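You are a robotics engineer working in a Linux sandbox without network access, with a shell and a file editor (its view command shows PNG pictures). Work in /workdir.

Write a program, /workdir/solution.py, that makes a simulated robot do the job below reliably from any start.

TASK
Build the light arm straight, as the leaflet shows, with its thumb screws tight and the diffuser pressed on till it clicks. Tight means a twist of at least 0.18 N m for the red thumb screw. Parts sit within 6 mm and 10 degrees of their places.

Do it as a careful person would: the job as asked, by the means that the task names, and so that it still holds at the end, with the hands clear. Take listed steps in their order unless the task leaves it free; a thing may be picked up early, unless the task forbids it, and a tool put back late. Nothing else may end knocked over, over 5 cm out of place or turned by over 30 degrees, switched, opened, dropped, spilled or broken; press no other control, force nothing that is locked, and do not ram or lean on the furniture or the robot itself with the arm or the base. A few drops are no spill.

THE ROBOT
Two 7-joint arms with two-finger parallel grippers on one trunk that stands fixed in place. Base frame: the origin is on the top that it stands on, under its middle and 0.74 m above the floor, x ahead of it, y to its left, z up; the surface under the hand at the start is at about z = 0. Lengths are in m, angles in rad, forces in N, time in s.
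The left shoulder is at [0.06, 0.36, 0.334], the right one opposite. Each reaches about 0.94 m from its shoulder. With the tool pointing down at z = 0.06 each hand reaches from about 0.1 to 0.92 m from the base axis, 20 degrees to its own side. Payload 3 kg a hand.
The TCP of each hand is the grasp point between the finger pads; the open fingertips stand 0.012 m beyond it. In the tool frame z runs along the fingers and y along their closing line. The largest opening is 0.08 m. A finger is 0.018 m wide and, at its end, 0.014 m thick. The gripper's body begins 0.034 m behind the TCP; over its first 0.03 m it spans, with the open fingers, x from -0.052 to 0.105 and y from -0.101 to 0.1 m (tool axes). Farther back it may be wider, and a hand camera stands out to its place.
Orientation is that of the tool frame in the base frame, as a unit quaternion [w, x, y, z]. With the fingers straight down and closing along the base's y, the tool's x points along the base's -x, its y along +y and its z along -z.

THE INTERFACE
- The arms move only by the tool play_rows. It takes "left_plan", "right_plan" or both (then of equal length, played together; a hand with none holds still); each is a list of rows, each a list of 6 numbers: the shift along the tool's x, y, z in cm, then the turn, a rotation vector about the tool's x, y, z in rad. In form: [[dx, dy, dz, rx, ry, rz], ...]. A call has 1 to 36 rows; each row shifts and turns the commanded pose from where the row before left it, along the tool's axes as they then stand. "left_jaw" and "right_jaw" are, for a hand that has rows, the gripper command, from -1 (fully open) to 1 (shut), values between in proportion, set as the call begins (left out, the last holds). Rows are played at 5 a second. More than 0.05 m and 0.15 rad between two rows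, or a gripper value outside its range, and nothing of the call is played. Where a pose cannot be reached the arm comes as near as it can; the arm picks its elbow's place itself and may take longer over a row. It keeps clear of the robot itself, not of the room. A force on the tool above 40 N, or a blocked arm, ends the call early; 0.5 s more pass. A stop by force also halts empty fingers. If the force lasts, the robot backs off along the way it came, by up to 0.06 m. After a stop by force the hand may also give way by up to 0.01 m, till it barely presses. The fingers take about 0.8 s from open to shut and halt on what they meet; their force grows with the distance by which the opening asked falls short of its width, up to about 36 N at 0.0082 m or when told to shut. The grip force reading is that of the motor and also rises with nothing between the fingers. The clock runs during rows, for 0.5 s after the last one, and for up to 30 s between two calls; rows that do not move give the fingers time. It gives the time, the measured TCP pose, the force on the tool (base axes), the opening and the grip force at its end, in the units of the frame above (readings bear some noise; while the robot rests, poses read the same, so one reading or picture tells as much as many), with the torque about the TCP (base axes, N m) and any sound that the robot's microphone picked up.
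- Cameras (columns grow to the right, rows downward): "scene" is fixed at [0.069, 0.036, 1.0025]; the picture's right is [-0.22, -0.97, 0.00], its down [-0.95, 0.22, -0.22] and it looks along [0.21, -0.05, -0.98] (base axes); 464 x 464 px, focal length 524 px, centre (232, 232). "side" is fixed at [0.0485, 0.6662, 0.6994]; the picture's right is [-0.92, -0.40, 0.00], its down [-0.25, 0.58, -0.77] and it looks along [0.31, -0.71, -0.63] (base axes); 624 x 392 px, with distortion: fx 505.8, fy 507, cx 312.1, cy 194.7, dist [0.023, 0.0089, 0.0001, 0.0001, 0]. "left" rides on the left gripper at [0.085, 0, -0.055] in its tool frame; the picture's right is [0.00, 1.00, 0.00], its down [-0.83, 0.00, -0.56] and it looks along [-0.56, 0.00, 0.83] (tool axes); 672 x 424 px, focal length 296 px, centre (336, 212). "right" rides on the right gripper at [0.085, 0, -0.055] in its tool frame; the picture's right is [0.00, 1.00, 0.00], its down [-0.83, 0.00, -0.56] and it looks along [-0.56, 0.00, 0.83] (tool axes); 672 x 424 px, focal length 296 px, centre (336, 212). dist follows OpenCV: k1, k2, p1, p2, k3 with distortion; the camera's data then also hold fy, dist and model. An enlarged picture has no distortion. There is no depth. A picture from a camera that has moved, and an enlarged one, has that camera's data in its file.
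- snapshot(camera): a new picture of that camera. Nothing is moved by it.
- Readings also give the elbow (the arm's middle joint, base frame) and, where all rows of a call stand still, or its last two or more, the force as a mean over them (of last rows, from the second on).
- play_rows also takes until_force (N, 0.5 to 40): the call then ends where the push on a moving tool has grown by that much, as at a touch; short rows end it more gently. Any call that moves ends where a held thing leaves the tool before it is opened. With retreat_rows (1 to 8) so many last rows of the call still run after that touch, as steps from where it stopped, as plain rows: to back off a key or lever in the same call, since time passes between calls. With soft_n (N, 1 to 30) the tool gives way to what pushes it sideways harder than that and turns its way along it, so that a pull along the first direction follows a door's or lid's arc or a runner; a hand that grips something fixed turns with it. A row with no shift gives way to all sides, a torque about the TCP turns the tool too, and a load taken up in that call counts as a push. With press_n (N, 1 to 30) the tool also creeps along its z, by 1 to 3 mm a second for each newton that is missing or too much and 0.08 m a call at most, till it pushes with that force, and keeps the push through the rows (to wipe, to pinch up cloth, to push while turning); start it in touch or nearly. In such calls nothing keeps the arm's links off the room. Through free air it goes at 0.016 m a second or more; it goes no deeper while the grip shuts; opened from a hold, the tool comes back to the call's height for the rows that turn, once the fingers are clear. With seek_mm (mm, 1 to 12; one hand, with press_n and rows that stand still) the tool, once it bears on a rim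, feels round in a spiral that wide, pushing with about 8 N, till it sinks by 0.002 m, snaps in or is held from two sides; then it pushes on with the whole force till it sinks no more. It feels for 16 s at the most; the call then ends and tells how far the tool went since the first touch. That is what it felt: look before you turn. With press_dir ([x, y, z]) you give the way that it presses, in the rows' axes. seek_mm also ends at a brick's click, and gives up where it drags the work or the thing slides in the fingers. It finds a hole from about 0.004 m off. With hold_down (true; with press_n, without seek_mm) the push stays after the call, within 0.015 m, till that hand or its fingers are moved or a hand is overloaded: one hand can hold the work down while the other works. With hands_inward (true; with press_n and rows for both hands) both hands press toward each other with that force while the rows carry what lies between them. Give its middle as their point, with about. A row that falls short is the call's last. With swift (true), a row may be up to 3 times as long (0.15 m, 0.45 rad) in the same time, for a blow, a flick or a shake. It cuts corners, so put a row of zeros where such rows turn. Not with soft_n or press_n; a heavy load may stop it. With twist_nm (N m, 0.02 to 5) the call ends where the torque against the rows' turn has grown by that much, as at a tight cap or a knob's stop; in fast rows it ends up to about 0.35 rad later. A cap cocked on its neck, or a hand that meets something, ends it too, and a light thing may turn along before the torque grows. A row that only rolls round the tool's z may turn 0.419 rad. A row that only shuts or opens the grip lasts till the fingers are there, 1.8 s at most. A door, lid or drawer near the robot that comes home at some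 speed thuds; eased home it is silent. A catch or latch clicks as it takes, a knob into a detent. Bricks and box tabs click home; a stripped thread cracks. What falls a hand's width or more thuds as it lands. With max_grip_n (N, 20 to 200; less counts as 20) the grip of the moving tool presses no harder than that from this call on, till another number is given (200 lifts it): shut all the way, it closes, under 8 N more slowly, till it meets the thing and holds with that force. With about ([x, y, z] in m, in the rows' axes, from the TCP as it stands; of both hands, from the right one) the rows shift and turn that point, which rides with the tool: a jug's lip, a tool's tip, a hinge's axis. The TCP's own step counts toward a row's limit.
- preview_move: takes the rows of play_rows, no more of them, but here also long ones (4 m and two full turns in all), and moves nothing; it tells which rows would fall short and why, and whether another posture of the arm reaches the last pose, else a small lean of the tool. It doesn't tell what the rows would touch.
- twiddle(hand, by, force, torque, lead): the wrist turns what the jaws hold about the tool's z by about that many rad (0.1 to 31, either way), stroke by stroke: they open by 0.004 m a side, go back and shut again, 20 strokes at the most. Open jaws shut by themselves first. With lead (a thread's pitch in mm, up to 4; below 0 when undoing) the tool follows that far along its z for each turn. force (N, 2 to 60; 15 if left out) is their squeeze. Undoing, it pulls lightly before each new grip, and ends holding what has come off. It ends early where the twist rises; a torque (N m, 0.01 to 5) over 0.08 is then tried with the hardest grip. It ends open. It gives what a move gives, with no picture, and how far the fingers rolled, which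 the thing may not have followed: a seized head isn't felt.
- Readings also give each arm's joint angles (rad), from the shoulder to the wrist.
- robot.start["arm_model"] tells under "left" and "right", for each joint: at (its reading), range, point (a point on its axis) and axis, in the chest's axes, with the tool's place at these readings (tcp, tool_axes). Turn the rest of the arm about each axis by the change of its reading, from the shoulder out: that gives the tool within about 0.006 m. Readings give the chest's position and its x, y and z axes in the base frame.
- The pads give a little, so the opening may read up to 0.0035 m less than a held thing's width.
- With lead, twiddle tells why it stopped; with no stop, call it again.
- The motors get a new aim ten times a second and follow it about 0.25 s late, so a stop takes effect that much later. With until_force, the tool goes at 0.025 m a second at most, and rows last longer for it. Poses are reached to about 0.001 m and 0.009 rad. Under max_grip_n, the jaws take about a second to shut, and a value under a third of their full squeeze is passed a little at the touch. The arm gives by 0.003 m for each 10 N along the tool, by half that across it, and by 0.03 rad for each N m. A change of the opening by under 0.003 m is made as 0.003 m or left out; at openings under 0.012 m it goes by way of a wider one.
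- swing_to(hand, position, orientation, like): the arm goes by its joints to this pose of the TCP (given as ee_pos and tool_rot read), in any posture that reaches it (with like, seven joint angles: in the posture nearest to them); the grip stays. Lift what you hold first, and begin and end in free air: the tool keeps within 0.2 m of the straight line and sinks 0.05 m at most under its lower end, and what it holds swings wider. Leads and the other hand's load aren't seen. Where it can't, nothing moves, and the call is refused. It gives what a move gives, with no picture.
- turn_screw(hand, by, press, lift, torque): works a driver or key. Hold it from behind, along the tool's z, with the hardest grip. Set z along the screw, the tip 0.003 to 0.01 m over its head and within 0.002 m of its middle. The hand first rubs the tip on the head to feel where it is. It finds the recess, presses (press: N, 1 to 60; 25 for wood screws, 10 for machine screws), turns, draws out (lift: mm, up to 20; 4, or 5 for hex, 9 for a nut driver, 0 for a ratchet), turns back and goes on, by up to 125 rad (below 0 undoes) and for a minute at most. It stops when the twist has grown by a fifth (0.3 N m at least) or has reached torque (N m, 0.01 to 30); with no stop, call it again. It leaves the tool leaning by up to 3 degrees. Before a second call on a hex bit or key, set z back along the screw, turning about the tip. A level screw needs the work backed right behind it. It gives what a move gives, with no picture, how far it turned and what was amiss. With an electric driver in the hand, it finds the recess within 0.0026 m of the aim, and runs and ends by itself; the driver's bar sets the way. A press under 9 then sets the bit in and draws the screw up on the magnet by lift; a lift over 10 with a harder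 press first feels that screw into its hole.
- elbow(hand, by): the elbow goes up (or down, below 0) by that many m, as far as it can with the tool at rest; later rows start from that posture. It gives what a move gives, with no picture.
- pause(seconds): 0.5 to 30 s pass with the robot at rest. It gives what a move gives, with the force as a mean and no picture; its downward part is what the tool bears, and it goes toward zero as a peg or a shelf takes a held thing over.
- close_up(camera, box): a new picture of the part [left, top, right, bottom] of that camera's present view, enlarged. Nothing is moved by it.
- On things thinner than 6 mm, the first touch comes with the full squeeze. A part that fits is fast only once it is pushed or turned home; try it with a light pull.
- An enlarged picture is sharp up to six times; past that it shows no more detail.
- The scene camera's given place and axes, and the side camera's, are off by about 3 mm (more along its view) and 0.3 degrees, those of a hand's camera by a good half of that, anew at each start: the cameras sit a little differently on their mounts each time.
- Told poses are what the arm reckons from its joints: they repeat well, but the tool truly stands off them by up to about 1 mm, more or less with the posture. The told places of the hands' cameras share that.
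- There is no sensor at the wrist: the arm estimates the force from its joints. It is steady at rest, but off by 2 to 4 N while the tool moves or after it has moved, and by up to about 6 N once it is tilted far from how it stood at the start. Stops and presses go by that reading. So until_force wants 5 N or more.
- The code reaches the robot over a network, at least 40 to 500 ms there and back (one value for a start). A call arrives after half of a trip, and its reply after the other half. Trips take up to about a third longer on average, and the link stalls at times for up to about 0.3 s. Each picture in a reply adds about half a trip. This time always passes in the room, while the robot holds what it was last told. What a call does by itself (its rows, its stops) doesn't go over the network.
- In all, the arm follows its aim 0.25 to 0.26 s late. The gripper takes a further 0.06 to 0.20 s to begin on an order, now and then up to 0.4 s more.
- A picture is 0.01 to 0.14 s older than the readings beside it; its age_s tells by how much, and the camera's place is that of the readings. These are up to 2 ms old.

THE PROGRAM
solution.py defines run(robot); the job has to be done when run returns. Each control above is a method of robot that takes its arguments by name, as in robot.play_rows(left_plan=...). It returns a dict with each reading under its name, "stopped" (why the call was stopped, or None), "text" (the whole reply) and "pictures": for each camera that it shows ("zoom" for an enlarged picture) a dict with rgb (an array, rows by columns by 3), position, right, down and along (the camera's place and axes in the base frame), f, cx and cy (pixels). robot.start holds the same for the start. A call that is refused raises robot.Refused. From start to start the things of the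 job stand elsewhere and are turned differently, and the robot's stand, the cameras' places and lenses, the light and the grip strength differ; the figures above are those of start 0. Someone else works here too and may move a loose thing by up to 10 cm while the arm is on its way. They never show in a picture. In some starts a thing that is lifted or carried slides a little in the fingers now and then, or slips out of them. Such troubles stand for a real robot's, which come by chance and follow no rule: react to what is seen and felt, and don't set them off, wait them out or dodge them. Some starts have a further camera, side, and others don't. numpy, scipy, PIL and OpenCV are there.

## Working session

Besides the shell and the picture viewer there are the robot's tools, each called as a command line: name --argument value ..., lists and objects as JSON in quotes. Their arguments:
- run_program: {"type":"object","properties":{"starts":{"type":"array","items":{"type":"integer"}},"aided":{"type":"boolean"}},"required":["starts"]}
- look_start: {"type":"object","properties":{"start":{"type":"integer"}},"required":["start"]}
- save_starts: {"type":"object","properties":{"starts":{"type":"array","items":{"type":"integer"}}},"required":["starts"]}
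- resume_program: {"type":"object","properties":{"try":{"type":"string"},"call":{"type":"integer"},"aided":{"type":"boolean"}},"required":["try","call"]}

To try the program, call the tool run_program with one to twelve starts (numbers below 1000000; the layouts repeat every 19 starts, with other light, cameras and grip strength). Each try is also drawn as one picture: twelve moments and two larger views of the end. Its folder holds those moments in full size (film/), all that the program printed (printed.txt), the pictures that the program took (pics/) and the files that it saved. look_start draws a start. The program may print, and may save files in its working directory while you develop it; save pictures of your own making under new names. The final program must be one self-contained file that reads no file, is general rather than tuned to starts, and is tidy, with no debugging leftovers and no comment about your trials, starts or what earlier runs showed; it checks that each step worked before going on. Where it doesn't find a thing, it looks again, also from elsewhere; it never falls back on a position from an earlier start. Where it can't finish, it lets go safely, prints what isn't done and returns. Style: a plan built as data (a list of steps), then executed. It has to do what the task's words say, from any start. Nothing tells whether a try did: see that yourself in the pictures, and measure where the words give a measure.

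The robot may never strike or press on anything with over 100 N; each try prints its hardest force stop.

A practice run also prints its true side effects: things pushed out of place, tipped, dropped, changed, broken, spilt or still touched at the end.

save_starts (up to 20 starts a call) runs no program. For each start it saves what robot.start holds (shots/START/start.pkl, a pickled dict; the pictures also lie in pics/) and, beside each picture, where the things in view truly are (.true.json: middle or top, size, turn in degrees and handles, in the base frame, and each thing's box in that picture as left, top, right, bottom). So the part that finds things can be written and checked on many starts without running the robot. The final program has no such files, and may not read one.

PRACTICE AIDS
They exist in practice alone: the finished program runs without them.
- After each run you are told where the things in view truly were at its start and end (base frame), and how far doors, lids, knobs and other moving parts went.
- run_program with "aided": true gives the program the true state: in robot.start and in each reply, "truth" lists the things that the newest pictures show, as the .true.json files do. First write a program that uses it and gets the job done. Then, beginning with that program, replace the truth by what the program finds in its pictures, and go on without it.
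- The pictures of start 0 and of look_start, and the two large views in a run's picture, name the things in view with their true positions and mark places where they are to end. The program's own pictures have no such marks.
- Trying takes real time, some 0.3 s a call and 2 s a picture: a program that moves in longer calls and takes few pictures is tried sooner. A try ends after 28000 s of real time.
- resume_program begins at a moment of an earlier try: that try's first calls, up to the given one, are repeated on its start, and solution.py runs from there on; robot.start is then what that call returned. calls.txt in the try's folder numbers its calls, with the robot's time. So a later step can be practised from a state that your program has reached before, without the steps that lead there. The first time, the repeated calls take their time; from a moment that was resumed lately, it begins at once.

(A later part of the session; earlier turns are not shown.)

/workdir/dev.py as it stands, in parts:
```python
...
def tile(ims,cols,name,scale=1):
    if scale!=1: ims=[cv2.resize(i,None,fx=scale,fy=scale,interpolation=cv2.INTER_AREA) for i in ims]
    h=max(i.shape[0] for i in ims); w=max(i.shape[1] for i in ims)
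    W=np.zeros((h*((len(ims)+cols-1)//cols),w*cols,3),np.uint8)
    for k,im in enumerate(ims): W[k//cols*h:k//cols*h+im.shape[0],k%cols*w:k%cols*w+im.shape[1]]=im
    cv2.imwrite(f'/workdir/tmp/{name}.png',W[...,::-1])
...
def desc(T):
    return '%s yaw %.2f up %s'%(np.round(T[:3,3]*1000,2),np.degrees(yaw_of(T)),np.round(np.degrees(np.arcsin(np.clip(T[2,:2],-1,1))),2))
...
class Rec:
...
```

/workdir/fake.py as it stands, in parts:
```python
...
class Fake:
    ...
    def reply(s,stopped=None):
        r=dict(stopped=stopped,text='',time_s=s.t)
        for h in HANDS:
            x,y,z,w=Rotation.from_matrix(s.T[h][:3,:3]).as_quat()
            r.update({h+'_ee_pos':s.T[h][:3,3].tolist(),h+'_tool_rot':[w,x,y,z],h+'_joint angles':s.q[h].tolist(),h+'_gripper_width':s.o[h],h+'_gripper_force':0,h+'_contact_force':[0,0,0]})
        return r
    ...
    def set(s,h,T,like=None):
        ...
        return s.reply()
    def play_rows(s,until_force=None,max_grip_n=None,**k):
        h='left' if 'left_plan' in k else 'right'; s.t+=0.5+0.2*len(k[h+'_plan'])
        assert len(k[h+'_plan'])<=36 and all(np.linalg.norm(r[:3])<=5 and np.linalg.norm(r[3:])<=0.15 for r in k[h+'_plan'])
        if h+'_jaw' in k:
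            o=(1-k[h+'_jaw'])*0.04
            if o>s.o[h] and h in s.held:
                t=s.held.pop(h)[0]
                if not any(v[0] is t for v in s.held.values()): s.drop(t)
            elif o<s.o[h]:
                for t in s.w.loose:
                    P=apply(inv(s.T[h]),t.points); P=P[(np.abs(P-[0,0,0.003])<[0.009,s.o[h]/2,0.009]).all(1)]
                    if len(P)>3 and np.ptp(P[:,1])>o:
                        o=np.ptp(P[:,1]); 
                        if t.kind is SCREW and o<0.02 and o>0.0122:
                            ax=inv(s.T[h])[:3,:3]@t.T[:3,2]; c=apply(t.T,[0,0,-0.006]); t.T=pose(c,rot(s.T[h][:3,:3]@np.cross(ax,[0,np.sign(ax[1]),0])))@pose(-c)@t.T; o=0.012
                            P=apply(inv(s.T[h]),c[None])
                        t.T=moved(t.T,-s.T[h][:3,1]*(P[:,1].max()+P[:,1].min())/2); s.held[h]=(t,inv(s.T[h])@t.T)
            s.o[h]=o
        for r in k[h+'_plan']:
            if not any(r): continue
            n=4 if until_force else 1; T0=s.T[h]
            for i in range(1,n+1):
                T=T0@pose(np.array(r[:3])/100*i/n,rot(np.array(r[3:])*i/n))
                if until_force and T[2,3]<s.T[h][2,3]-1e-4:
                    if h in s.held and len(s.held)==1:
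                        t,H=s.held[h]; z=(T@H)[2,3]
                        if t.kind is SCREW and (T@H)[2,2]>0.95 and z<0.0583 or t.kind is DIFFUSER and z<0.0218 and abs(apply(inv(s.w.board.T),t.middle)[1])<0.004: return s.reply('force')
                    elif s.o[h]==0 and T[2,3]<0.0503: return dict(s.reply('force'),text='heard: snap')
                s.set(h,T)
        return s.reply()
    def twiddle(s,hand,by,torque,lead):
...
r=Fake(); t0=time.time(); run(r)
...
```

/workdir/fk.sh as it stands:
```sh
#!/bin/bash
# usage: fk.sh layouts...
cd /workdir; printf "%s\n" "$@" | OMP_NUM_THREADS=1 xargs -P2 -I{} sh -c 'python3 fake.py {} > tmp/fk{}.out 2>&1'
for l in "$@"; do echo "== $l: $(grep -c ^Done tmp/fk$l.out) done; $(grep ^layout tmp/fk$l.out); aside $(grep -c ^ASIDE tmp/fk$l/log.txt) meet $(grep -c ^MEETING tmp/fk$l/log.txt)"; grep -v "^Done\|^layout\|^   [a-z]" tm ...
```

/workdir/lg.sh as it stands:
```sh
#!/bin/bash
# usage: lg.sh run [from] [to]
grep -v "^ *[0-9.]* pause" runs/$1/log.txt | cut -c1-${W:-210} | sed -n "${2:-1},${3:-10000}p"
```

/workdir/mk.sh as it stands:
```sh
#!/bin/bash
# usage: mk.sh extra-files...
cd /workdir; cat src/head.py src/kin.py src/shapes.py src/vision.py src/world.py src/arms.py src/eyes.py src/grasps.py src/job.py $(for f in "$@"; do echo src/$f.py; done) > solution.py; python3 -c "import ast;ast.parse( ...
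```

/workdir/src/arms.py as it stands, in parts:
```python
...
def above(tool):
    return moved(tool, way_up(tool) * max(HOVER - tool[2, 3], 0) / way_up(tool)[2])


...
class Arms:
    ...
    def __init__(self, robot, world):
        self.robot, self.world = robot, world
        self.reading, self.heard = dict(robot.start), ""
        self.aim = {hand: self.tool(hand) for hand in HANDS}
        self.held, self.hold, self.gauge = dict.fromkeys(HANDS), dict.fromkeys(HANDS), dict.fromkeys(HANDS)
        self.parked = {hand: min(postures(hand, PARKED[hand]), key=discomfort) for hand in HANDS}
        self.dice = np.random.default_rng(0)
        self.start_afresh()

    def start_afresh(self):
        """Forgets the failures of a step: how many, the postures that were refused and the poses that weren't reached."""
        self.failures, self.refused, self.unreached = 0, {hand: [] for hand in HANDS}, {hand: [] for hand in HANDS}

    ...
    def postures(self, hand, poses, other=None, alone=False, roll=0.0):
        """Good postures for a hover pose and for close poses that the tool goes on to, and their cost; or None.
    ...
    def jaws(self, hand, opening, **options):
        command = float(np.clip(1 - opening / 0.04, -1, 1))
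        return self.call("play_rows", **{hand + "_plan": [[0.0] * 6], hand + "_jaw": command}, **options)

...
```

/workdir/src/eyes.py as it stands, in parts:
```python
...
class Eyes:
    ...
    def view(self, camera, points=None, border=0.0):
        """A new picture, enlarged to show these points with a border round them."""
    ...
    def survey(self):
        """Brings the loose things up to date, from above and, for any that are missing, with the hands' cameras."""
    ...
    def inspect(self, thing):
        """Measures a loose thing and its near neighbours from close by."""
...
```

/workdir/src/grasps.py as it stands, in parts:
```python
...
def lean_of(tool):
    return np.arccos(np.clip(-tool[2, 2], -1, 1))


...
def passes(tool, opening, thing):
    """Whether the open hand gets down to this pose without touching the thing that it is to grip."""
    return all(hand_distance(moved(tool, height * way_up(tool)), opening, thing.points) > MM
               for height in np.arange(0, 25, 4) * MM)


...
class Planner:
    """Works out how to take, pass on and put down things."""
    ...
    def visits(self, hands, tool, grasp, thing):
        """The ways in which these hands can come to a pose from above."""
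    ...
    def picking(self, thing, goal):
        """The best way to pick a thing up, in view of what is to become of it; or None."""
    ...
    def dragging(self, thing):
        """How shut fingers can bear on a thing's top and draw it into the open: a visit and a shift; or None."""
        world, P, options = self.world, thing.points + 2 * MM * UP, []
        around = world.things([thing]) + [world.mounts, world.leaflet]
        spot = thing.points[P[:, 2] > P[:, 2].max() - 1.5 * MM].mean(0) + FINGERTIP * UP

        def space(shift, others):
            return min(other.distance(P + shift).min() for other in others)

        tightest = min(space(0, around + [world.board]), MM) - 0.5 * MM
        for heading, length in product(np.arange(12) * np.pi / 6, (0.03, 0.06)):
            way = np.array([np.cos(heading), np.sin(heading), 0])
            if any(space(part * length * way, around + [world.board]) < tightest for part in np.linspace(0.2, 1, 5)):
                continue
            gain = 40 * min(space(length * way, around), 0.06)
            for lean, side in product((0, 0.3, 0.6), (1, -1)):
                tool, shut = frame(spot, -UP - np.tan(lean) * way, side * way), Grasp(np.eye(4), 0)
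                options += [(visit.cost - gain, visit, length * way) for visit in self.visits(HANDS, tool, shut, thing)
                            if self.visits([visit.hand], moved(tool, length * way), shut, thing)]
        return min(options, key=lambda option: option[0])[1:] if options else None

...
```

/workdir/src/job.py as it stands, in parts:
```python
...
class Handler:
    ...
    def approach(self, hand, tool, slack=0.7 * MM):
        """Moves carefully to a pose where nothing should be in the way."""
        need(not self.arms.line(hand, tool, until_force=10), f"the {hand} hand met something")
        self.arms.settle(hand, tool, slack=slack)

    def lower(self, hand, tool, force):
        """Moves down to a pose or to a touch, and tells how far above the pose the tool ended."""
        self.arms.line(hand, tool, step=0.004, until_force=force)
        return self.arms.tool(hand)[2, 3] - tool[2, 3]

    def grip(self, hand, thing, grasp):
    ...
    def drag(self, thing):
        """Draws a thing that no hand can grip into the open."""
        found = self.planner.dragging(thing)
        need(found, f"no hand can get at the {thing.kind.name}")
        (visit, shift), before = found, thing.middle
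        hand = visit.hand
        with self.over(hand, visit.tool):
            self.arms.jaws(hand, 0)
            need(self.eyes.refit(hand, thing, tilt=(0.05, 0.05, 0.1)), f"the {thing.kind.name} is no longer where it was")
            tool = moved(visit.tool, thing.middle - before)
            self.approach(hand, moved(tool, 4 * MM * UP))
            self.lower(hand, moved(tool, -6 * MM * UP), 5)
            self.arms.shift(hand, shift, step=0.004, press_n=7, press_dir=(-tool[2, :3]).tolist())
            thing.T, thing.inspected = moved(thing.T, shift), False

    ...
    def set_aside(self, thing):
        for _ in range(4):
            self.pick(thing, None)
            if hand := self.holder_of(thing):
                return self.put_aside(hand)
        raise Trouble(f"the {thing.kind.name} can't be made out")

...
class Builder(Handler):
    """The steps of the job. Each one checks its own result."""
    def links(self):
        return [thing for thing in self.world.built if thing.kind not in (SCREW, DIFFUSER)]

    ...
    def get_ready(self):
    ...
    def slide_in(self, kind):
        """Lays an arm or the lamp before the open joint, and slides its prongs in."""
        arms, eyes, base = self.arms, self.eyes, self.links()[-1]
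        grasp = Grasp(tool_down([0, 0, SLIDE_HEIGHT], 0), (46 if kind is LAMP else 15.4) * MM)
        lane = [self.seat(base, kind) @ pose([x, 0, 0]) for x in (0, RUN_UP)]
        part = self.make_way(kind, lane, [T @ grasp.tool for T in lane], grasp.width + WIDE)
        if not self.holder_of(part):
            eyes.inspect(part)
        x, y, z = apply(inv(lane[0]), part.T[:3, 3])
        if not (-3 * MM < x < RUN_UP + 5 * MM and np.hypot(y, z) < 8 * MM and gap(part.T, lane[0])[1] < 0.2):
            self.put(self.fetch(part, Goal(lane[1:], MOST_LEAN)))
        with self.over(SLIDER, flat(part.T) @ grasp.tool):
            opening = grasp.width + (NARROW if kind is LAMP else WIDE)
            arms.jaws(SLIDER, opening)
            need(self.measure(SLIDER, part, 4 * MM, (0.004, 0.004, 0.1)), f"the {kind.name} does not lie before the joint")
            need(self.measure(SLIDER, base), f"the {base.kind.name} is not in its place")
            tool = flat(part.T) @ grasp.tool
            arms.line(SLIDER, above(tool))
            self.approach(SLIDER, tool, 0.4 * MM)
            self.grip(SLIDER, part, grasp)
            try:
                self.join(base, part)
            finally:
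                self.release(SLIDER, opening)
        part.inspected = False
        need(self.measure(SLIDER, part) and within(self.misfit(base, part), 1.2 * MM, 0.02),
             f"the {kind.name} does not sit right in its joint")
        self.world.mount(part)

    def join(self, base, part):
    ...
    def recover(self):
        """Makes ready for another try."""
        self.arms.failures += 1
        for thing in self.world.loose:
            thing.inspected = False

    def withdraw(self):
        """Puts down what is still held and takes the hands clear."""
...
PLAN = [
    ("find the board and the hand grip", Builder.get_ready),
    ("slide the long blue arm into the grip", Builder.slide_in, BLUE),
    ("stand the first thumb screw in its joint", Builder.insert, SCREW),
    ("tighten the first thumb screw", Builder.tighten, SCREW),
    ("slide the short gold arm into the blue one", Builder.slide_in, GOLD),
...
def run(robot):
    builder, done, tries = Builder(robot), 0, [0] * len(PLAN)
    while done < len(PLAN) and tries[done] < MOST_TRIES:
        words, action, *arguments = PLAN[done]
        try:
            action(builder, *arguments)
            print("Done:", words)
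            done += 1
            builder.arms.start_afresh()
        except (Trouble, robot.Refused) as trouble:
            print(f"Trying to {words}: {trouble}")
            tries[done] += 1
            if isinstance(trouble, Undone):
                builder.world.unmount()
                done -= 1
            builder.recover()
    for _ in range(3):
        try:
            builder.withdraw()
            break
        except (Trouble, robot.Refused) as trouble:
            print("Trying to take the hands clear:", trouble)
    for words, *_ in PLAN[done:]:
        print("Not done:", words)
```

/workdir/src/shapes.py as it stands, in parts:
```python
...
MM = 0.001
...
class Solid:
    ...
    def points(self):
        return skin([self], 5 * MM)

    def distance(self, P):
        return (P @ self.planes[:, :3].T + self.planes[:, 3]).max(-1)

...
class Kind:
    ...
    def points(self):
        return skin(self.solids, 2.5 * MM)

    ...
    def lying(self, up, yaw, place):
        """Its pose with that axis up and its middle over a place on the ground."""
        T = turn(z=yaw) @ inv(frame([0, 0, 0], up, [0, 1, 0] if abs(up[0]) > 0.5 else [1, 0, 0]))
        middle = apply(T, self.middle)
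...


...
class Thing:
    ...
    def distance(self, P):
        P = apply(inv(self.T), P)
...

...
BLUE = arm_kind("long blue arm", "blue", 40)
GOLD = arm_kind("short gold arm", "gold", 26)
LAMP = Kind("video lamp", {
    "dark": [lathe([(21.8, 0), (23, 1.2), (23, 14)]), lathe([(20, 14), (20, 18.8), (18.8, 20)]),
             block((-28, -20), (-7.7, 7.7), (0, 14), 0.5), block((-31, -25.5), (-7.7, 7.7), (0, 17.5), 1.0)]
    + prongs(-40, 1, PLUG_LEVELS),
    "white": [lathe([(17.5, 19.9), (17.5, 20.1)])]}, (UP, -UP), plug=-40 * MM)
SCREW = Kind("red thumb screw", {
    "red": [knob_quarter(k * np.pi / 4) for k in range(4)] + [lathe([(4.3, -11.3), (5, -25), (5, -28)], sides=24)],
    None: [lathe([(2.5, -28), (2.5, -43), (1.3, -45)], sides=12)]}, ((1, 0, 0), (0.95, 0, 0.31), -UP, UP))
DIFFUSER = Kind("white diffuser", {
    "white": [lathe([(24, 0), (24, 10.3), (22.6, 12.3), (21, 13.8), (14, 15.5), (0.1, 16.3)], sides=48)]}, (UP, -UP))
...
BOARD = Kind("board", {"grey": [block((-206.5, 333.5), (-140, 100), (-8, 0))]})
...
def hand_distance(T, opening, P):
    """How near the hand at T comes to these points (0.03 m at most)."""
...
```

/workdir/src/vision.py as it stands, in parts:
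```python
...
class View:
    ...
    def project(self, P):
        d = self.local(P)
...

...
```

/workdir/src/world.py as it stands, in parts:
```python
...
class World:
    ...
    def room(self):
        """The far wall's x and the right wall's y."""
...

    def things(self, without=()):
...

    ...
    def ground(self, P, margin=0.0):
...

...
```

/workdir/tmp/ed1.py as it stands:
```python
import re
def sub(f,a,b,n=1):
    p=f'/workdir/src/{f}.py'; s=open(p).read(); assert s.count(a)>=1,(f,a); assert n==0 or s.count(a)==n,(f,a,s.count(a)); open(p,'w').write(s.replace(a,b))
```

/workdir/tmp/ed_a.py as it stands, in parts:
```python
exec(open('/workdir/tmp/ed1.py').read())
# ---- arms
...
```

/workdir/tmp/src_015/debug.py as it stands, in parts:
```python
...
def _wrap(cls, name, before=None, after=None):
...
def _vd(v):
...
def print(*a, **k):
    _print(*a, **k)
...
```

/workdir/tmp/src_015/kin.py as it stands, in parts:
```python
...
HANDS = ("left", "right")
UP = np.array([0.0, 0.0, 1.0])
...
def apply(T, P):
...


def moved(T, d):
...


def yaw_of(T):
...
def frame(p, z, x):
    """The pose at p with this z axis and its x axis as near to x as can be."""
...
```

```bash
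cd /workdir && cat > tmp/ed_b.py <<'EOF'
exec(open('/workdir/tmp/ed1.py').read())
sub('arms','''        self.dice = np.random.default_rng(0)
''','''        self.dice, self.failures = np.random.default_rng(0), 0
''')
sub('arms','''        """Forgets the failures of a step: how many, the postures that were refused and the poses that weren't reached."""
        self.failures, self.refused, self.unreached = 0, {''','''        """Forgets the postures that were refused and the poses that were not reached."""
        self.refused, self.unreached = {''')
sub('job','''        self.arms.failures += 1
''','')
sub('job','''        words, action, *arguments = PLAN[done]
''','''        words, action, *arguments = PLAN[done]
        builder.arms.failures = tries[done]
''')
sub('job','''        arms, eyes, base = self.arms, self.eyes, self.links()[-1]
''','''        arms, base = self.arms, self.links()[-1]
''')
sub('job','            eyes.inspect(part)','            self.eyes.inspect(part)')
s=open('/workdir/fake.py').read()
s=s.replace("def play_rows(s,until_force=None,max_grip_n=None,**k):","def play_rows(s,until_force=None,max_grip_n=None,press_n=None,press_dir=None,**k):")
s=s.replace("                s.set(h,T)\n        return s.reply()","                if press_n:\n                    t=min(s.w.loose,key=lambda t:t.distance(s.T[h][None,:3,3])[0]); t.T=moved(t.T,(T-s.T[h])[:3,3])\n                s.set(h,T)\n        return s.reply()")
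s=s.replace("elif s.o[h]==0 and T[2,3]<0.0503: return","elif s.o[h]==0 and until_force==5:\n                        if min(hand_distance(T,0,t.points) for t in s.w.loose)<0: return s.reply('force')\n                    elif s.o[h]==0 and T[2,3]<0.0503: return")
open('/workdir/fake.py','w').write(s)
open('/workdir/src/debug.py','a').write("_wrap(Planner, 'dragging', after=lambda s, r, t: 'DRAGGING %s %s %s' % (t.kind.name, r and _vd(r[0]), r and np.round(r[1] * 1000)))\n")
EOF
python3 tmp/ed_b.py && cat > src/e11.py <<'EOF'


def run(robot):
    b = Builder(robot)
    b.arms.jaws("left", 0.08)
    b.get_ready()
    b.eyes.survey()
    gold = next(t for t in b.world.loose if t.kind is GOLD)
    b.set_aside(gold)
    b.withdraw()
EOF
./mk.sh debug e11; tail -3 runs/015_start27/calls.txt; grep -n "48[0-9]\.[0-9] s" runs/015_start27/calls.txt; time ./fk.sh 0 8
```

```text
2149 solution.py
262 587.2 s pause
263 587.5 s close_up
264 593.7 s swing_to
214:214 480.9 s pause
215:215 481.7 s swing_to
216:216 485.3 s swing_to
217:217 486.6 s pause
218:218 486.8 s close_up
219:219 489.5 s pause
220:220 489.8 s close_up
== 0: 12 done; layout 0 sim 951 s, cpu 39 s, 104 views; aside 1 meet 13
== 8: 12 done; layout 8 sim 932 s, cpu 50 s, 100 views; aside 1 meet 19
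real	0m51.462s
user	1m29.107s
sys	0m0.704s
```

resume_program --try "015_start27" --call 216

```text
start 27: the program ran to its end; ended at 557 s after 50 calls; force stops 0; side effects: none; picture: runs/018_start27/film.png
truly, at the start (base frame, m): long blue arm middle [0.2, 0.198, 0.009], turned -85.0 degrees; short gold arm middle [0.334, -0.068, 0.017], turned 161.0 degrees; video lamp middle [0.2, -0.262, 0.014], turned 26.0 degrees; red thumb screw middle [0.432, -0.011, 0.017], turned -139.0 degrees; red thumb screw middle [0.433, -0.15, 0.036], turned -90.0 degrees; red thumb screw middle [0.382, -0.33, 0.013], turned -1.0 degrees; white diffuser middle [0.265, -0.345, 0.015], turned 6.0 degrees; light arm leaflet middle [0.615, -0.076, 0.133], turned -86.0 degrees; hand grip middle [0.365, 0.046, 0.019], turned -90.0 degrees; screw holder middle [0.433, -0.15, 0.019], turned -90.0 degrees; light arm board middle [0.345, -0.07, 0.008], turned -90.0 degrees
truly, at the end (base frame, m): long blue arm middle [0.365, -0.047, 0.017], turned -90.0 degrees; short gold arm middle [0.271, 0.044, 0.017], turned -90.0 degrees; video lamp middle [0.2, -0.262, 0.014], turned 26.0 degrees; red thumb screw middle [0.365, -0.007, 0.031], turned 60.0 degrees; red thumb screw middle [0.433, -0.15, 0.036], turned -90.0 degrees; red thumb screw middle [0.382, -0.33, 0.013], turned -1.0 degrees; white diffuser middle [0.265, -0.346, 0.015], turned 6.0 degrees; screw holder middle [0.433, -0.15, 0.019], turned -90.0 degrees; light arm leaflet middle [0.615, -0.076, 0.133], turned -86.0 degrees; green device plug middle [0.449, 0.69, 0.004], turned -90.0 degrees
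```

```bash
cd /workdir && ./lg.sh 018_start27 18 80
```

```text
     identify long blue arm 0.86 [366.02 -46.18   9.72] yaw 91.26 up [ 0.013 -0.164  0.986]
     identify video lamp 0.02 [424.07 559.05   5.41] yaw 33.21 up [-0.129 -0.278  0.952]
     identify video lamp 0.01 [282.24 562.79   2.78] yaw 147.56 up [-0.093  0.14   0.986]
     identify video lamp 0.01 [199.99 591.51  20.09] yaw 83.76 up [ 0.  0. -1.]
     identify white diffuser 0.00 None
     identify white diffuser 0.00 [421.74 576.62   0.  ] yaw 0.00 up [0. 0. 1.]
  view 6 scene f 737
     identify red thumb screw 0.73 [ 377.45 -349.61   28.91] yaw 77.06 up [0.896 0.036 0.442]
     identify short gold arm 0.92 [ 131.61 -133.53    6.11] yaw -8.29 up [-0.209  0.041  0.977]
     identify video lamp 0.12 [ 258.58 -348.95   11.94] yaw -176.52 up [-0.055  0.19   0.98 ]
     identify video lamp 0.85 [ 213.19 -257.4     5.58] yaw 25.95 up [ 0.142 -0.088  0.986]
     identify white diffuser 0.93 [ 265.49 -343.51    7.38] yaw 2.47 up [-0.01   0.233  0.972]
   513.0 swing_to left {} -> [349.8 119.5 300.7] F[-1.5, 2.3, -1.3] w 0.0797 gf 0 q[ 0.5  -0.5   0.18  2.65  0.1   0.99  0.61] (2.3s)
  view 7 left f 296
     identify red thumb screw 0.90 [376.61 -21.97   9.1 ] yaw -35.75 up [ 0.067  0.119 -0.991]
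SURVEYED thumb [ 433. -150.   36.]; blue [365. -46.  18.]; thumb [ 380. -330.   19.]; gold [ 133. -134.   15.]; lamp [ 200. -263.   14.]; diffuser [ 266. -345.   15.]; thumb [377. -19.  31.] [4.4s cpu]
INSPECT short gold arm [ 131.61 -133.53    6.11] yaw -8.29 up [-0.209  0.041  0.977]
   517.9 swing_to left {} -> [153.  -99.6 120.1] F[-3.2, 1.5, -1.1] w 0.0797 gf 0 q[ 0.19  0.41  1.1   2.46 -0.69  0.6  -0.24] (2.7s)
  view 8 left f 1175
     identify short gold arm 0.97 [ 132.24 -132.69   -0.55] yaw 170.98 up [-0.001 -0.001  1.   ]
INSPECTED [1.0s cpu]
PICKING short gold arm aside: left tool [ 132.2 -132.7   14.2] z [ 0.  0. -1.] y [-0.16 -0.99 -0.  ] lean 0 open 29 cost 0.79 | grasp [ 0.   0.  14.8] z [ 0.  0. -1.] w 15.4 [0.4s cpu]
   522.2 swing_to left {} -> [ 232.5 -127.1  135. ] F[-4.2, 3.8, -1.8] w 0.0797 gf 0 q[ 0.22  0.44  0.99  2.31 -0.67  0.68 -0.73] (2.1s)
   524.1 swing_to left {} -> [ 132.  -132.4  114.7] F[-3.5, 1.7, -1.2] w 0.0797 gf 0 q[ 0.32  0.51  1.04  2.36 -0.77  0.66 -1.34] (1.5s)
   525.9 play_rows left {'left_plan': 1, 'left_jaw': 0.2649999999999999} -> [ 132.  -132.3  115.1] F[-3.6, 1.7, -1.7] w 0.0295 gf 0  (0.9s)
  view 9 left f 1030
REFIT True short gold arm share 0.89 (1) [ 133.07 -132.11   -0.2 ] yaw 171.13 up [-0.019 -0.024  1.   ] moved [0.64 0.41 0.35] 1.7deg [0.1s cpu]
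   528.5 play_rows left {'left_plan': 1} -> [ 132.3 -135.1  115. ] F[-3.8, 1.9, -0.8] w 0.0295 gf 0  (0.8s)
   533.3 play_rows left {'left_plan': 5, 'until_force': 10} -> [ 132.7 -132.1   14.2] F[-2.6, 2.0, -0.2] w 0.0295 gf 0  (3.6s)
   534.6 play_rows left {'left_plan': 1, 'left_jaw': 1.0, 'max_grip_n': 200} -> [ 132.8 -132.1   14.4] F[-2.5, 1.8, -0.2] w 0.0154 gf 28  (1.5s)
   537.2 play_rows left {'left_plan': 9} -> [ 131.5 -134.8  115.4] F[-2.7, 1.8, -3.3] w 0.0154 gf 28  (3.5s)
  view 10 left f 628
HELD True short gold arm share 0.84 (1) [ 131.91 -132.93  100.29] yaw 171.13 up [-0.001 -0.022  1.   ] moved [ 0.17  1.56 -0.07] 0.8deg hold [-0.2  -1.55 14.85] axis [ 0.014 -0.002 -1.   ] [0.1s cpu]
ASIDE left tool [271.6  45.   22.8] z [-0.    0.01 -1.  ] y [ 1. -0. -0.] lean 1 open 30 cost 0.58 | grasp [ 0.   1.6 14.8] z [-0.01 -0.   -1.  ] w 15.9 [0.6s cpu]
   540.7 swing_to left {} -> [195. -98.  99.] F[-4.1, 1.9, -1.9] w 0.0154 gf 28 q[ 0.44  0.38  0.81  2.4  -0.61  0.62 -1.11] (2.4s)
   542.5 swing_to left {} -> [272.   45.2 114.7] F[-1.4, 2.6, -0.8] w 0.0154 gf 28 q[ 0.56 -0.01  0.42  2.78 -0.    0.38 -0.59] (2.4s)
  view 11 left f 622
HELD True short gold arm share 0.86 (1) [271.44  46.13  99.88] yaw -90.23 up [-0.002  0.007  1.   ] moved [0.85 0.9  0.13] 0.5deg hold [ 0.7  -0.64 14.73] axis [ 0.014 -0.009 -1.   ] [0.1s cpu]
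   545.6 play_rows left {'left_plan': 1} -> [271.1  44.1 115. ] F[-2.4, 2.9, -1.1] w 0.0154 gf 28  (1.5s)
   551.5 play_rows left {'left_plan': 24, 'until_force': 8} -> [271.2  42.8  22.5] F[-2.5, 1.1, -1.1] w 0.0154 gf 28  (8.0s)
         >> stopped in row 24 (left hand): the force on the tool changed by as much as was asked; the commanded pose now lies on the row's line, as far along as the tool got
         stopped: stopped in row 24 (left hand): the force on the tool changed by as much as was asked; the commanded pose now lies on the row's line, as far along as the tool got
   552.7 play_rows left {'left_plan': 1, 'left_jaw': 0.25249999999999995} -> [271.2  42.8  22.5] F[-2.6, 1.1, -0.8] w 0.0304 gf 0  (1.4s)
   555.0 play_rows left {'left_plan': 8} -> [271.   42.8 115.2] F[-2.6, 1.5, -2.5] w 0.0304 gf 0  (1.9s)
   557.2 swing_to left {} -> [419.6 389.9 330.1] F[-1.9, 1.4, -1.5] w 0.0304 gf 0 q[-0.05 -0.58 -0.03  2.64 -0.01  1.08 -0.08] (1.7s)
```

```bash
cd /workdir && cat > src/e11.py <<'EOF'


def run(robot):
    b = Builder(robot)
    b.get_ready()
    b.eyes.survey()
    for kind in (GOLD, LAMP, DIFFUSER, SCREW, BLUE):
        t = next(t for t in b.world.loose if t.kind is kind)
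        try:
            b.eyes.inspect(t)
            m = t.middle
            b.drag(t)
            e = t.middle
            b.eyes.inspect(t)
            print(kind.name, "meant", np.round((e - m) * 1000), "went", np.round((t.middle - m) * 1000))
        except Trouble as x:
            print(kind.name, x)
    b.withdraw()
EOF
./mk.sh debug e11
```

```text
2157 solution.py
```

run_program --starts '[0,1]'

```text
start 0: the program ran to its end; ended at 213 s after 112 calls; force stops 1, the hardest at 40 N; side effects: none; picture: runs/019_start0/film.png
truly, at the start (base frame, m): long blue arm middle [0.274, 0.22, 0.017], turned -30.0 degrees; short gold arm middle [0.283, -0.009, 0.017], turned 68.0 degrees; video lamp middle [0.238, 0.126, 0.018], turned 36.0 degrees; red thumb screw middle [0.42, 0.087, 0.021], turned 48.0 degrees; red thumb screw middle [0.509, -0.037, 0.013], turned -15.0 degrees; red thumb screw middle [0.263, -0.123, 0.021], turned -157.0 degrees; white diffuser middle [0.301, -0.199, 0.016], turned -71.0 degrees; light arm leaflet middle [0.628, 0.018, 0.133], turned -90.0 degrees; screw holder middle [0.433, -0.05, 0.019], turned -90.0 degrees; hand grip middle [0.365, 0.146, 0.019], turned -90.0 degrees
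truly, at the end (base frame, m): long blue arm middle [0.245, 0.272, 0.017], turned -33.0 degrees; short gold arm middle [0.307, 0.004, 0.017], turned 69.0 degrees; video lamp middle [0.238, 0.098, 0.018], turned 36.0 degrees; red thumb screw middle [0.428, 0.096, 0.021], turned 51.0 degrees; red thumb screw middle [0.509, -0.037, 0.013], turned -15.0 degrees; red thumb screw middle [0.263, -0.123, 0.021], turned -157.0 degrees; white diffuser middle [0.273, -0.249, 0.014], turned -72.0 degrees; hand grip middle [0.365, 0.146, 0.019], turned -90.0 degrees
short gold arm meant [27. 15.  0.] went [22. 17. -0.]
video lamp meant [  0. -30.  -0.] went [ -0. -28.   0.]
white diffuser meant [-29. -51.  -2.] went [-27. -50.  -5.]
red thumb screw the red thumb screw is no longer where it was
long blue arm meant [-31.  53.  -0.] went [-29.  51.   0.]

start 1: the program ran to its end; ended at 194 s after 103 calls; force stops 0; side effects: none; picture: runs/019_start1/film.png
truly, at the start (base frame, m): long blue arm middle [0.265, 0.077, 0.017], turned 138.0 degrees; short gold arm middle [0.283, -0.073, 0.017], turned 160.0 degrees; video lamp middle [0.459, -0.192, 0.018], turned 106.0 degrees; red thumb screw middle [0.455, 0.036, 0.013], turned 83.0 degrees; red thumb screw middle [0.39, -0.049, 0.02], turned -22.0 degrees; red thumb screw middle [0.447, -0.3, 0.009], turned -4.0 degrees; white diffuser middle [0.345, -0.136, 0.016], turned 102.0 degrees; light arm leaflet middle [0.616, 0.059, 0.133], turned -86.0 degrees; hand grip middle [0.365, 0.146, 0.019], turned -90.0 degrees; screw holder middle [0.433, -0.05, 0.019], turned -90.0 degrees; light arm board middle [0.345, 0.03, 0.008], turned -90.0 degrees
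truly, at the end (base frame, m): 
short gold arm meant [-0. 30.  0.] went [-0. 28.  0.]
video lamp meant [-30.  -0.   0.] went [-29.  -1.   0.]
white diffuser meant [-30. -52.   0.] went [-27. -50.   2.]
red thumb screw meant [28.  0. -0.] went [29.  1.  9.]
long blue arm meant [-31.  52.  -0.] went [-29.  51.  -0.]
```

```bash
cd /workdir; grep -n "DRAGGING red" -A22 runs/019_start0/log.txt | cut -c1-230; grep -n "DRAGGING red" -A22 runs/019_start1/log.txt | cut -c1-230
```

```text
120:DRAGGING red thumb screw right tool [430.3  77.   45.8] z [-0. -0. -1.] y [-0.87  0.5   0.  ] lean 0 open 14 cost 0.25 | grasp [0. 0. 0.] z [0. 0. 1.] w 0.0 [30. 52.  0.] [4.2s cpu]
121-   142.5 swing_to right {} -> [430.   77.5 114.8] F[1.8, -0.4, 0.4] w 0.0000 gf 28 q[ 0.73  0.41  0.14  2.14 -0.1   0.6  -0.11] (4.9s)
122-   143.8 play_rows right {'right_plan': 1, 'right_jaw': 1.0} -> [430.   77.4 114.9] F[1.9, -0.5, 0.2] w 0.0000 gf 28  (0.7s)
123-   145.0 pause right {'seconds': 0.5} -> [430.   77.4 114.9] F[1.9, -0.5, 0.2] w 0.0000 gf 28  (0.9s)
124-  view 18 right f 1770
125-REFIT True red thumb screw share 0.78 (6) [436.12  73.33  20.14] yaw 44.26 up [ 0.95   0.312 -0.025] moved [ 0.92 -0.66  0.28] 2.3deg [0.6s cpu]
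126-   149.4 play_rows right {'right_plan': 3, 'until_force': 10} -> [431.2  76.3  50.2] F[0.9, -0.9, -0.5] w 0.0000 gf 29  (2.6s)
127-   150.9 play_rows right {'right_plan': 3, 'until_force': 5} -> [431.3  76.1  45. ] F[1.0, -0.7, -0.1] w 0.0000 gf 28  (1.5s)
128-         >> stopped in row 3 (right hand): the force on the tool changed by as much as was asked; the commanded pose now lies on the row's line, as far along as the tool got
129-         stopped: stopped in row 3 (right hand): the force on the tool changed by as much as was asked; the commanded pose now lies on the row's line, as far along as the tool got
130-   154.9 play_rows right {'right_plan': 16, 'press_n': 7, 'press_dir': [-0.0, -0.0, 1.0]} -> [460.7 127.1  23.2] F[-0.1, -1.4, -0.4] w 0.0000 gf 28  (4.5s)
131-   157.3 play_rows right {'right_plan': 8} -> [460.7 127.5 114.8] F[-0.6, -0.4, -0.4] w 0.0000 gf 28  (1.6s)
132-INSPECT red thumb screw [466.12 125.29  20.14] yaw 44.26 up [ 0.95   0.312 -0.025]
133-   160.3 swing_to right {} -> [ 419.7 -380.8  329.8] F[0.2, -0.3, -0.1] w 0.0000 gf 28 q[-0.04 -0.59 -0.02  2.64 -0.    1.08 -0.05] (2.1s)
134-   164.7 swing_to left {} -> [489.5 139.6 120.1] F[0.1, 2.0, 1.1] w 0.0000 gf 0 q[ 0.28  0.2   0.18  2.46 -0.08  0.49 -2.61] (3.0s)
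135-   166.0 pause right {'seconds': 0.5} -> [ 420.1 -380.4  329.7] F[0.2, -0.3, -0.2] w 0.0000 gf 28  (0.8s)
136-  view 19 left f 1232
137-     identify red thumb screw 0.00 [407.27 110.14  53.  ] yaw 0.00 up [0. 0. 1.]
138-   171.1 swing_to left {} -> [419.7 390.3 330.3] F[0.1, 0.9, 0.6] w 0.0000 gf 0 q[-0.07 -0.58 -0.01  2.64 -0.    1.08 -0.08] (3.2s)
139-   174.0 swing_to right {} -> [469.  105.7 119.6] F[0.2, -1.6, -0.5] w 0.0000 gf 28 q[ 0.66  0.51  0.2   1.95 -0.15  0.69 -1.14] (2.3s)
140-   175.3 pause right {'seconds': 0.5} -> [469.2 105.4 119.9] F[0.2, -1.5, -0.4] w 0.0000 gf 28  (0.9s)
141-  view 20 right f 1132
142-     identify red thumb screw 0.30 [442.47  80.34  27.6 ] yaw 66.98 up [0.915 0.105 0.39 ]
120:DRAGGING red thumb screw left tool [473.3  36.3  39.1] z [-0. -0. -1.] y [ 0.  1. -0.] lean 0 open 14 cost 0.26 | grasp [0. 0. 0.] z [0. 0. 1.] w 0.0 [30.  0.  0.] [0.7s cpu]
121-   134.0 swing_to left {} -> [434.6  76.7  95.5] F[-0.4, -1.4, 0.6] w 0.0000 gf 21 q[ 0.54  0.28  0.12  2.37 -0.18  0.69 -0.67] (3.3s)
122-   136.9 swing_to left {} -> [473.6  36.4 115.1] F[-0.4, 0.0, 0.8] w 0.0000 gf 22 q[ 0.58  0.3   0.08  2.31 -0.05  0.53  0.7 ] (2.0s)
123-   138.3 play_rows left {'left_plan': 1, 'left_jaw': 1.0} -> [473.4  36.4 115.1] F[-0.3, -0.1, 0.8] w 0.0000 gf 21  (0.7s)
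124-   139.7 pause right {'seconds': 0.5} -> [ 419.9 -379.9  329.8] F[-0.1, -0.5, 0.5] w 0.0800 gf 0  (0.9s)
125-  view 18 left f 1186
126-REFIT True red thumb screw share 0.85 (1) [477.45  35.04  12.32] yaw 78.39 up [ 0.982  0.184 -0.035] moved [-1.58  0.08 -0.32] 2.6deg [0.1s cpu]
127-   144.1 play_rows left {'left_plan': 3, 'until_force': 10} -> [471.3  36.3  42.8] F[-1.4, -0.9, 1.6] w 0.0000 gf 22  (2.5s)
128-   145.6 play_rows left {'left_plan': 3, 'until_force': 5} -> [471.5  36.1  38. ] F[-0.7, -1.2, 1.3] w 0.0000 gf 22  (1.8s)
129-         >> stopped in row 3 (left hand): the force on the tool changed by as much as was asked; the commanded pose now lies on the row's line, as far along as the tool got
130-         stopped: stopped in row 3 (left hand): the force on the tool changed by as much as was asked; the commanded pose now lies on the row's line, as far along as the tool got
131-   148.1 play_rows left {'left_plan': 8, 'press_n': 7, 'press_dir': [-0.0, -0.0, 1.0]} -> [501.1  36.2  33.8] F[-1.9, -0.9, 1.5] w 0.0000 gf 22  (3.0s)
132-   150.3 play_rows left {'left_plan': 7} -> [501.7  36.1 111.1] F[-0.5, -1.4, -0.1] w 0.0000 gf 21  (1.7s)
133-INSPECT red thumb screw [507.45  35.04  12.32] yaw 78.39 up [ 0.982  0.184 -0.035]
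134-   153.2 swing_to left {} -> [419.5 390.6 330. ] F[-0.3, -0.8, 0.9] w 0.0000 gf 22 q[-0.01 -0.58 -0.07  2.64 -0.04  1.09 -0.05] (2.1s)
135-   155.8 swing_to right {} -> [449.8  15.8 119.5] F[-0.6, -1.4, 0.1] w 0.0800 gf 0 q[ 0.6   0.33  0.17  2.25 -0.11  0.57  0.32] (1.9s)
136-   157.1 pause right {'seconds': 0.5} -> [450.   15.7 119.5] F[-0.4, -1.4, 0.8] w 0.0800 gf 0  (0.8s)
137-  view 19 right f 1232
138-     identify red thumb screw 0.98 [485.97  36.01  -0.01] yaw 9.36 up [ 0.006 -0.002 -1.   ]
139-INSPECTED [0.7s cpu]
140-===== red thumb screw meant [28.  0. -0.] went [29.  1.  9.]
141-INSPECT long blue arm [265.34  77.     8.15] yaw -41.26 up [-0.     0.002  1.   ]
142-   159.8 swing_to right {} -> [244.6  41.8 120.2] F[0.7, 0.0, -0.2] w 0.0800 gf 0 q[ 0.73  0.12  0.4   2.59 -0.11  0.44  0.17] (1.7s)
```

```bash
cd /workdir && grep -n "stopped:" runs/019_start0/log.txt | grep -v "as much as" | cut -c1-250; grep -n "press_n" -A2 runs/019_start0/log.txt | cut -c1-250
```

```text
48:         stopped: stopped in row 3 (left hand): the force on the tool passed its limit at 40 N (the readings are from after the stop); the commanded pose is now the measured one
49:    53.6 play_rows left {'left_plan': 8, 'press_n': 7, 'press_dir': [-0.0, -0.0, 1.0]} -> [305.7  -4.8  38. ] F[-1.7, -1.3, 8.0] w 0.0000 gf 0  (5.2s)
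50-    55.8 play_rows left {'left_plan': 7} -> [305.4  -3.  112.5] F[-0.3, 0.3, 0.7] w 0.0000 gf 0  (2.2s)
51-INSPECT short gold arm [310.08   4.63   8.22] yaw 68.75 up [ 0.005 -0.033  0.999]
--
75:    87.3 play_rows right {'right_plan': 8, 'press_n': 7, 'press_dir': [-0.0, -0.0, 1.0]} -> [247.8 107.   40.4] F[1.3, -0.5, 3.8] w 0.0000 gf 28  (4.0s)
76-    89.5 play_rows right {'right_plan': 7} -> [247.8 105.6 111.8] F[0.7, -1.0, -0.1] w 0.0000 gf 28  (2.1s)
77-INSPECT video lamp [247.5  104.25   7.9 ] yaw 35.90 up [-0.    -0.003  1.   ]
--
104:   121.0 play_rows left {'left_plan': 15, 'press_n': 7, 'press_dir': [-0.0, -0.0, 1.0]} -> [ 283.9 -246.6   37.4] F[2.8, 4.0, 8.1] w 0.0000 gf 0  (7.7s)
105-   123.2 play_rows left {'left_plan': 7} -> [ 282.7 -246.2  112.4] F[-0.6, 1.7, 1.6] w 0.0000 gf 0  (2.1s)
106-INSPECT white diffuser [ 272.23 -252.24    8.24] yaw -1.59 up [0.003 0.    1.   ]
--
130:   154.9 play_rows right {'right_plan': 16, 'press_n': 7, 'press_dir': [-0.0, -0.0, 1.0]} -> [460.7 127.1  23.2] F[-0.1, -1.4, -0.4] w 0.0000 gf 28  (4.5s)
131-   157.3 play_rows right {'right_plan': 8} -> [460.7 127.5 114.8] F[-0.6, -0.4, -0.4] w 0.0000 gf 28  (1.6s)
132-INSPECT red thumb screw [466.12 125.29  20.14] yaw 44.26 up [ 0.95   0.312 -0.025]
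--
161:   200.6 play_rows right {'right_plan': 15, 'press_n': 7, 'press_dir': [-0.0, -0.0, 1.0]} -> [236.  278.5  37.8] F[2.5, -2.5, 6.9] w 0.0000 gf 28  (7.4s)
162-   202.8 play_rows right {'right_plan': 7} -> [236.2 277.  111.1] F[2.6, -0.2, 0.2] w 0.0000 gf 28  (2.3s)
163-INSPECT long blue arm [242.15 273.63   7.46] yaw -29.82 up [-0.001 -0.024  1.   ]
```

```bash
cd /workdir && sed -n 42,48p runs/019_start0/log.txt | cut -c1-200; cat > tmp/ed_c.py <<'EOF'
exec(open('/workdir/tmp/ed1.py').read())
sub('grasps','''        spot = thing.points[P[:, 2] > P[:, 2].max() - 1.5 * MM].mean(0) + FINGERTIP * UP
''','''        spot = apply(thing.T, [0, 0, -30 * MM if thing.kind is SCREW else 8 * MM])
        spot[2] = thing.points[np.linalg.norm((P - spot)[:, :2], axis=1) < 8 * MM, 2].max() + FINGERTIP
''')
sub('grasps','''                options += [(visit.cost - gain, visit, length * way) for visit in self.visits(HANDS, tool, shut, thing)
                            if self.visits([visit.hand], moved(tool, length * way), shut, thing)]
''','''                if passes(moved(tool, MM * UP), 0, thing):
                    options += [(visit.cost - gain, visit, length * way) for visit in self.visits(HANDS, tool, shut, thing)
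                                if self.visits([visit.hand], moved(tool, length * way), shut, thing)]
''')
sub('grasps','''    """Whether the open hand gets down to this pose without touching the thing that it is to grip."""''','''    """Whether the hand gets down to this pose without touching the thing that it has come for."""''')
sub('job','''            self.approach(hand, moved(tool, 4 * MM * UP))
            self.lower(hand, moved(tool, -6 * MM * UP), 5)
''','''            self.approach(hand, moved(tool, 2 * MM * UP))
''')
EOF
python3 tmp/ed_c.py; cat > tmp/t8.py <<'EOF'
exec(open('/workdir/dev.py').read())
r=Rec('015_start27',49); w=r.world; pl=Planner(r.arms,w)
g=[t for t in w.loose if t.kind is GOLD][0]
def show_(t):
    t0=time.time(); p=pl.picking(t,None); t1=time.time(); d=None if p else pl.dragging(t)
    print(t.kind.name,np.round(t.middle*1000),'yaw %.0f'%np.degrees(yaw_of(t.T)),'pick' if p else 'NONE' if not d else ('drag',d[0].hand,round(float(np.degrees(lean_of(d[0].tool)))),np.round(d[1]*1000)),'%.1f %.1f'%(t1-t0,time.time()-t1))
    return p,d
show_(g)
rng=np.random.default_rng(0); w.loose=[]; n=0; c=dict(pick=0,drag=0,none=0)
import io,contextlib
while n<150:
    K=[GOLD,BLUE,LAMP,DIFFUSER,SCREW,SCREW][rng.integers(6)]
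    p=np.array([rng.uniform(0.1,0.58),rng.uniform(-0.42,0.4),0]); p[2]=w.ground(p)
    t=Thing(K,K.lying(K.ups[0 if K is not SCREW else rng.integers(3)],rng.uniform(0,6.3),p))
    if min(o.distance(t.points).min() for o in w.things([t])+[w.mounts,w.leaflet,Thing(BOARD,moved(w.board.T,-0.001*UP))])<0.0005: continue
    w.loose=[t]; n+=1
    with contextlib.redirect_stdout(io.StringIO()) as f: a,b=show_(t)
    c['pick' if a else 'drag' if b else 'none']+=1
    if not a: print(f.getvalue(),end='')
    w.loose=[]
print(c, desc(w.leaflet.T), desc(w.board.T))
EOF
time python3 tmp/t8.py
```

```text
    45.7 pause right {'seconds': 0.5} -> [ 419.7 -380.2  330.4] F[1.1, -1.2, 0.9] w 0.0799 gf 0  (0.8s)
  view 8 left f 1030
REFIT True short gold arm share 0.93 (1) [284.1  -10.37   8.22] yaw 68.75 up [ 0.005 -0.033  0.999] moved [1.16 0.49 0.34] 1.9deg [0.1s cpu]
    49.9 play_rows left {'left_plan': 3, 'until_force': 10} -> [280.6 -18.   42.7] F[0.8, 1.2, 1.1] w 0.0000 gf 28  (2.5s)
    51.2 play_rows left {'left_plan': 3, 'until_force': 5} -> [280.5 -18.4  38.2] F[1.1, 0.5, 0.6] w 0.0000 gf 0  (1.5s)
         >> stopped in row 3 (left hand): the force on the tool passed its limit at 40 N (the readings are from after the stop); the commanded pose is now the measured one
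         stopped: stopped in row 3 (left hand): the force on the tool passed its limit at 40 N (the readings are from after the stop); the commanded pose is now the measured one
short gold arm [114. -26.  10.] yaw 125 NONE 3.4 1.6
long blue arm [538.  77.   9.] yaw -97 NONE 2.9 1.3
white diffuser [571. 142.   8.] yaw -125 NONE 3.4 1.9
white diffuser [ 195. -346.    8.] yaw -151 NONE 3.7 1.8
short gold arm [108. 202.   9.] yaw -175 ('drag', 'right', 17, array([ 26., -15.,   0.])) 4.9 3.2
white diffuser [ 578. -161.    8.] yaw 66 NONE 3.3 1.8
long blue arm [135. -10.   9.] yaw -91 ('drag', 'left', 34, array([30.,  0.,  0.])) 3.2 2.4
white diffuser [188. 370.   8.] yaw -71 NONE 3.9 2.2
short gold arm [256. 395.   9.] yaw -78 ('drag', 'right', 34, array([ 15., -26.,   0.])) 4.2 3.1
long blue arm [566. 130.   9.] yaw -168 NONE 3.1 1.4
short gold arm [334. -30.  17.] yaw 93 ('drag', 'left', 0, array([-60.,   0.,   0.])) 4.4 4.5
white diffuser [561.  75.   8.] yaw -174 NONE 3.5 1.6
long blue arm [311. 214.   9.] yaw -179 ('drag', 'right', 0, array([ 0., 30.,  0.])) 3.1 2.9
short gold arm [ 399. -110.   17.] yaw -104 NONE 4.6 1.3
video lamp [ 172. -348.   10.] yaw -94 NONE 3.7 2.5
{'pick': 136, 'drag': 5, 'none': 9} [518.34 -82.94   0.02] yaw 3.56 up [-0.    0.01] [364.89  -6.97   8.  ] yaw -90.09 up [0. 0.]
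real	2m54.369s
user	2m42.818s
sys	0m0.351s
```

```bash
cd /workdir && cat > tmp/t9.py <<'EOF'
exec(open('/workdir/dev.py').read())
r=Rec('015_start27',49); world=w=r.world; pl=Planner(r.arms,w)
g=[t for t in w.loose if t.kind is GOLD][0]
def why(thing):
    P=thing.points+2*MM*UP; around=world.things([thing])+[world.mounts,world.leaflet]
    spot=apply(thing.T,[0,0,8*MM]); spot[2]=thing.points[np.linalg.norm((P-spot)[:,:2],axis=1)<8*MM,2].max()+FINGERTIP
    space=lambda shift,others:min(o.distance(P+shift).min() for o in others)
    tight=min(space(0,around+[world.board]),MM)-0.5*MM; print(thing.kind.name,np.round(spot*1000),tight)
    for heading in np.arange(12)*np.pi/6:
        way=np.array([np.cos(heading),np.sin(heading),0])
        sp=min(space(p*0.03*way,around+[world.board]) for p in np.linspace(.2,1,5))
        if sp<tight: continue
        out=[]
        for lean,side in product((0,0.3,0.6),(1,-1)):
            tool=frame(spot,-UP-np.tan(lean)*way,side*way)
            out.append('%s%3.0f %s%s'%('P' if passes(moved(tool,MM*UP),0,thing) else '-',min(pl.room(tool,7*MM,[thing]))*1000,*['-' if not r.arms.postures(h,[above(tool),tool],alone=True) else h[0] for h in HANDS]))
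        print('  %3.0f'%np.degrees(heading),' | '.join(out))
why(g)
w.loose=[]
for K,p,yaw in ((GOLD,(399,-110,8),-104),(DIFFUSER,(195,-346,0),0),(LAMP,(172,-348,0),-94)):
    why(Thing(K,K.lying(UP,np.radians(yaw),np.array(p)*MM)))
EOF
python3 tmp/t9.py
```

```text
short gold arm [114. -25.  34.] -0.004947798343082038
    0 P-20 -- | P-16 -- | P-10 -- | P  4 -- | -  1 -- | -  3 --
   30 P-31 -- | P-31 -- | P-24 -- | P-24 -- | P-16 -- | P-16 --
   60 P-31 -- | P-31 -- | P-32 -- | P-34 -- | P-34 -- | P-31 --
   90 P-31 -- | P-31 -- | P-37 -- | P-37 -- | P-46 -- | P-46 --
  270 P-31 -- | P-31 -- | P-30 -- | P-30 -- | P-27 -- | P-27 --
  300 P-27 -- | P-27 -- | P-18 -- | P-18 -- | P-11 -- | P-11 --
  330 P-20 -- | P-16 -- | P-12 -- | P -7 -- | P -5 -- | P -5 --
short gold arm [ 399. -110.   39.] 0.0005
   90 P -2 lr | P -2 lr | P -2 lr | P -2 lr | P -2 lr | P -2 lr
  120 P -2 lr | P -2 lr | P -2 l- | P -2 lr | P -6 -r | P -2 -r
  210 P  0 lr | P  0 lr | P -0 lr | P -0 lr | P  0 -- | P  0 l-
  240 P -2 lr | P -2 lr | P -2 lr | P -2 lr | P -2 l- | P -2 l-
  270 P -2 lr | P -2 lr | P -2 lr | P -2 lr | P -2 -- | P -2 -r
white diffuser [ 195. -346.   30.] 0.0005
   90 P 18 -- | P 18 -- | P 17 -- | P 17 -- | P 16 -- | P 17 --
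  120 P 18 -- | P 18 -- | P 17 -- | P 17 -- | P -3 -- | P  9 --
  150 P 18 -- | P 18 -- | P 17 -- | P 17 -- | P-13 -- | P  9 --
  180 P 18 -- | P 18 -- | P 17 -- | P 17 -- | P-13 -- | P  9 --
  210 P 18 -- | P 18 -- | P 17 -- | P 17 -- | P-13 -- | P  9 --
  240 P 18 -- | P 18 -- | P 17 -- | P 17 -- | P-13 -- | P  9 --
  270 P 18 -- | P 18 -- | P 17 -- | P 17 -- | P 16 -- | P 17 --
  300 P 18 -- | P 18 -- | P 17 -- | P 17 -- | P 16 -- | P 17 --
video lamp [ 171. -360.   34.] 0.0005
    0 P 18 -- | P 18 -- | P 17 -- | P 17 -- | P 15 -- | P 15 --
   30 P 11 -- | P 11 -- | P  9 -- | P  9 -- | P  8 -- | P  8 --
   60 P  7 -- | P  7 -- | P  6 -- | P  6 -- | P  6 -- | P  6 --
   90 P  9 -- | P  9 -- | P  8 -- | P  8 -- | P  7 -- | P  7 --
  270 P  9 -- | P  9 -- | P  8 -- | P  8 -- | P  7 -- | P  7 --
  300 P  7 -- | P  7 -- | P  6 -- | P  6 -- | P  6 -- | P  6 --
  330 P 11 -- | P 11 -- | P  9 -- | P  9 -- | P  8 -- | P  8 --
```

```bash
cd /workdir && ls runs/015_start27/film | head -20; python3 - <<'EOF'
exec(open('/workdir/dev.py').read())
ims=[]
for n in (47,49):
    r=Rec('015_start27',n); im=r.pic['rgb'].copy(); p=dict(r.pic); 
    for s,T in r.world.mounts.solids:
        uv=r.view.project(apply(T,s.corners)); cv2.polylines(im,[cv2.convexHull(uv.astype(np.float32)).astype(np.int32)],True,(0,255,0),1)
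    ims.append(im)
f=sorted(glob.glob('/workdir/runs/015_start27/film/*'))
ims.append(cv2.imread(f[-1])[...,::-1]); ims.append(cv2.imread(f[-3])[...,::-1])
tile(ims,2,'sv',0.8)
EOF
```

```text
00_0s.png
01_21s.png
02_45s.png
03_61s.png
04_85s.png
05_120s.png
06_157s.png
07_196s.png
08_245s.png
09_349s.png
10_496s.png
11_594s.png
```

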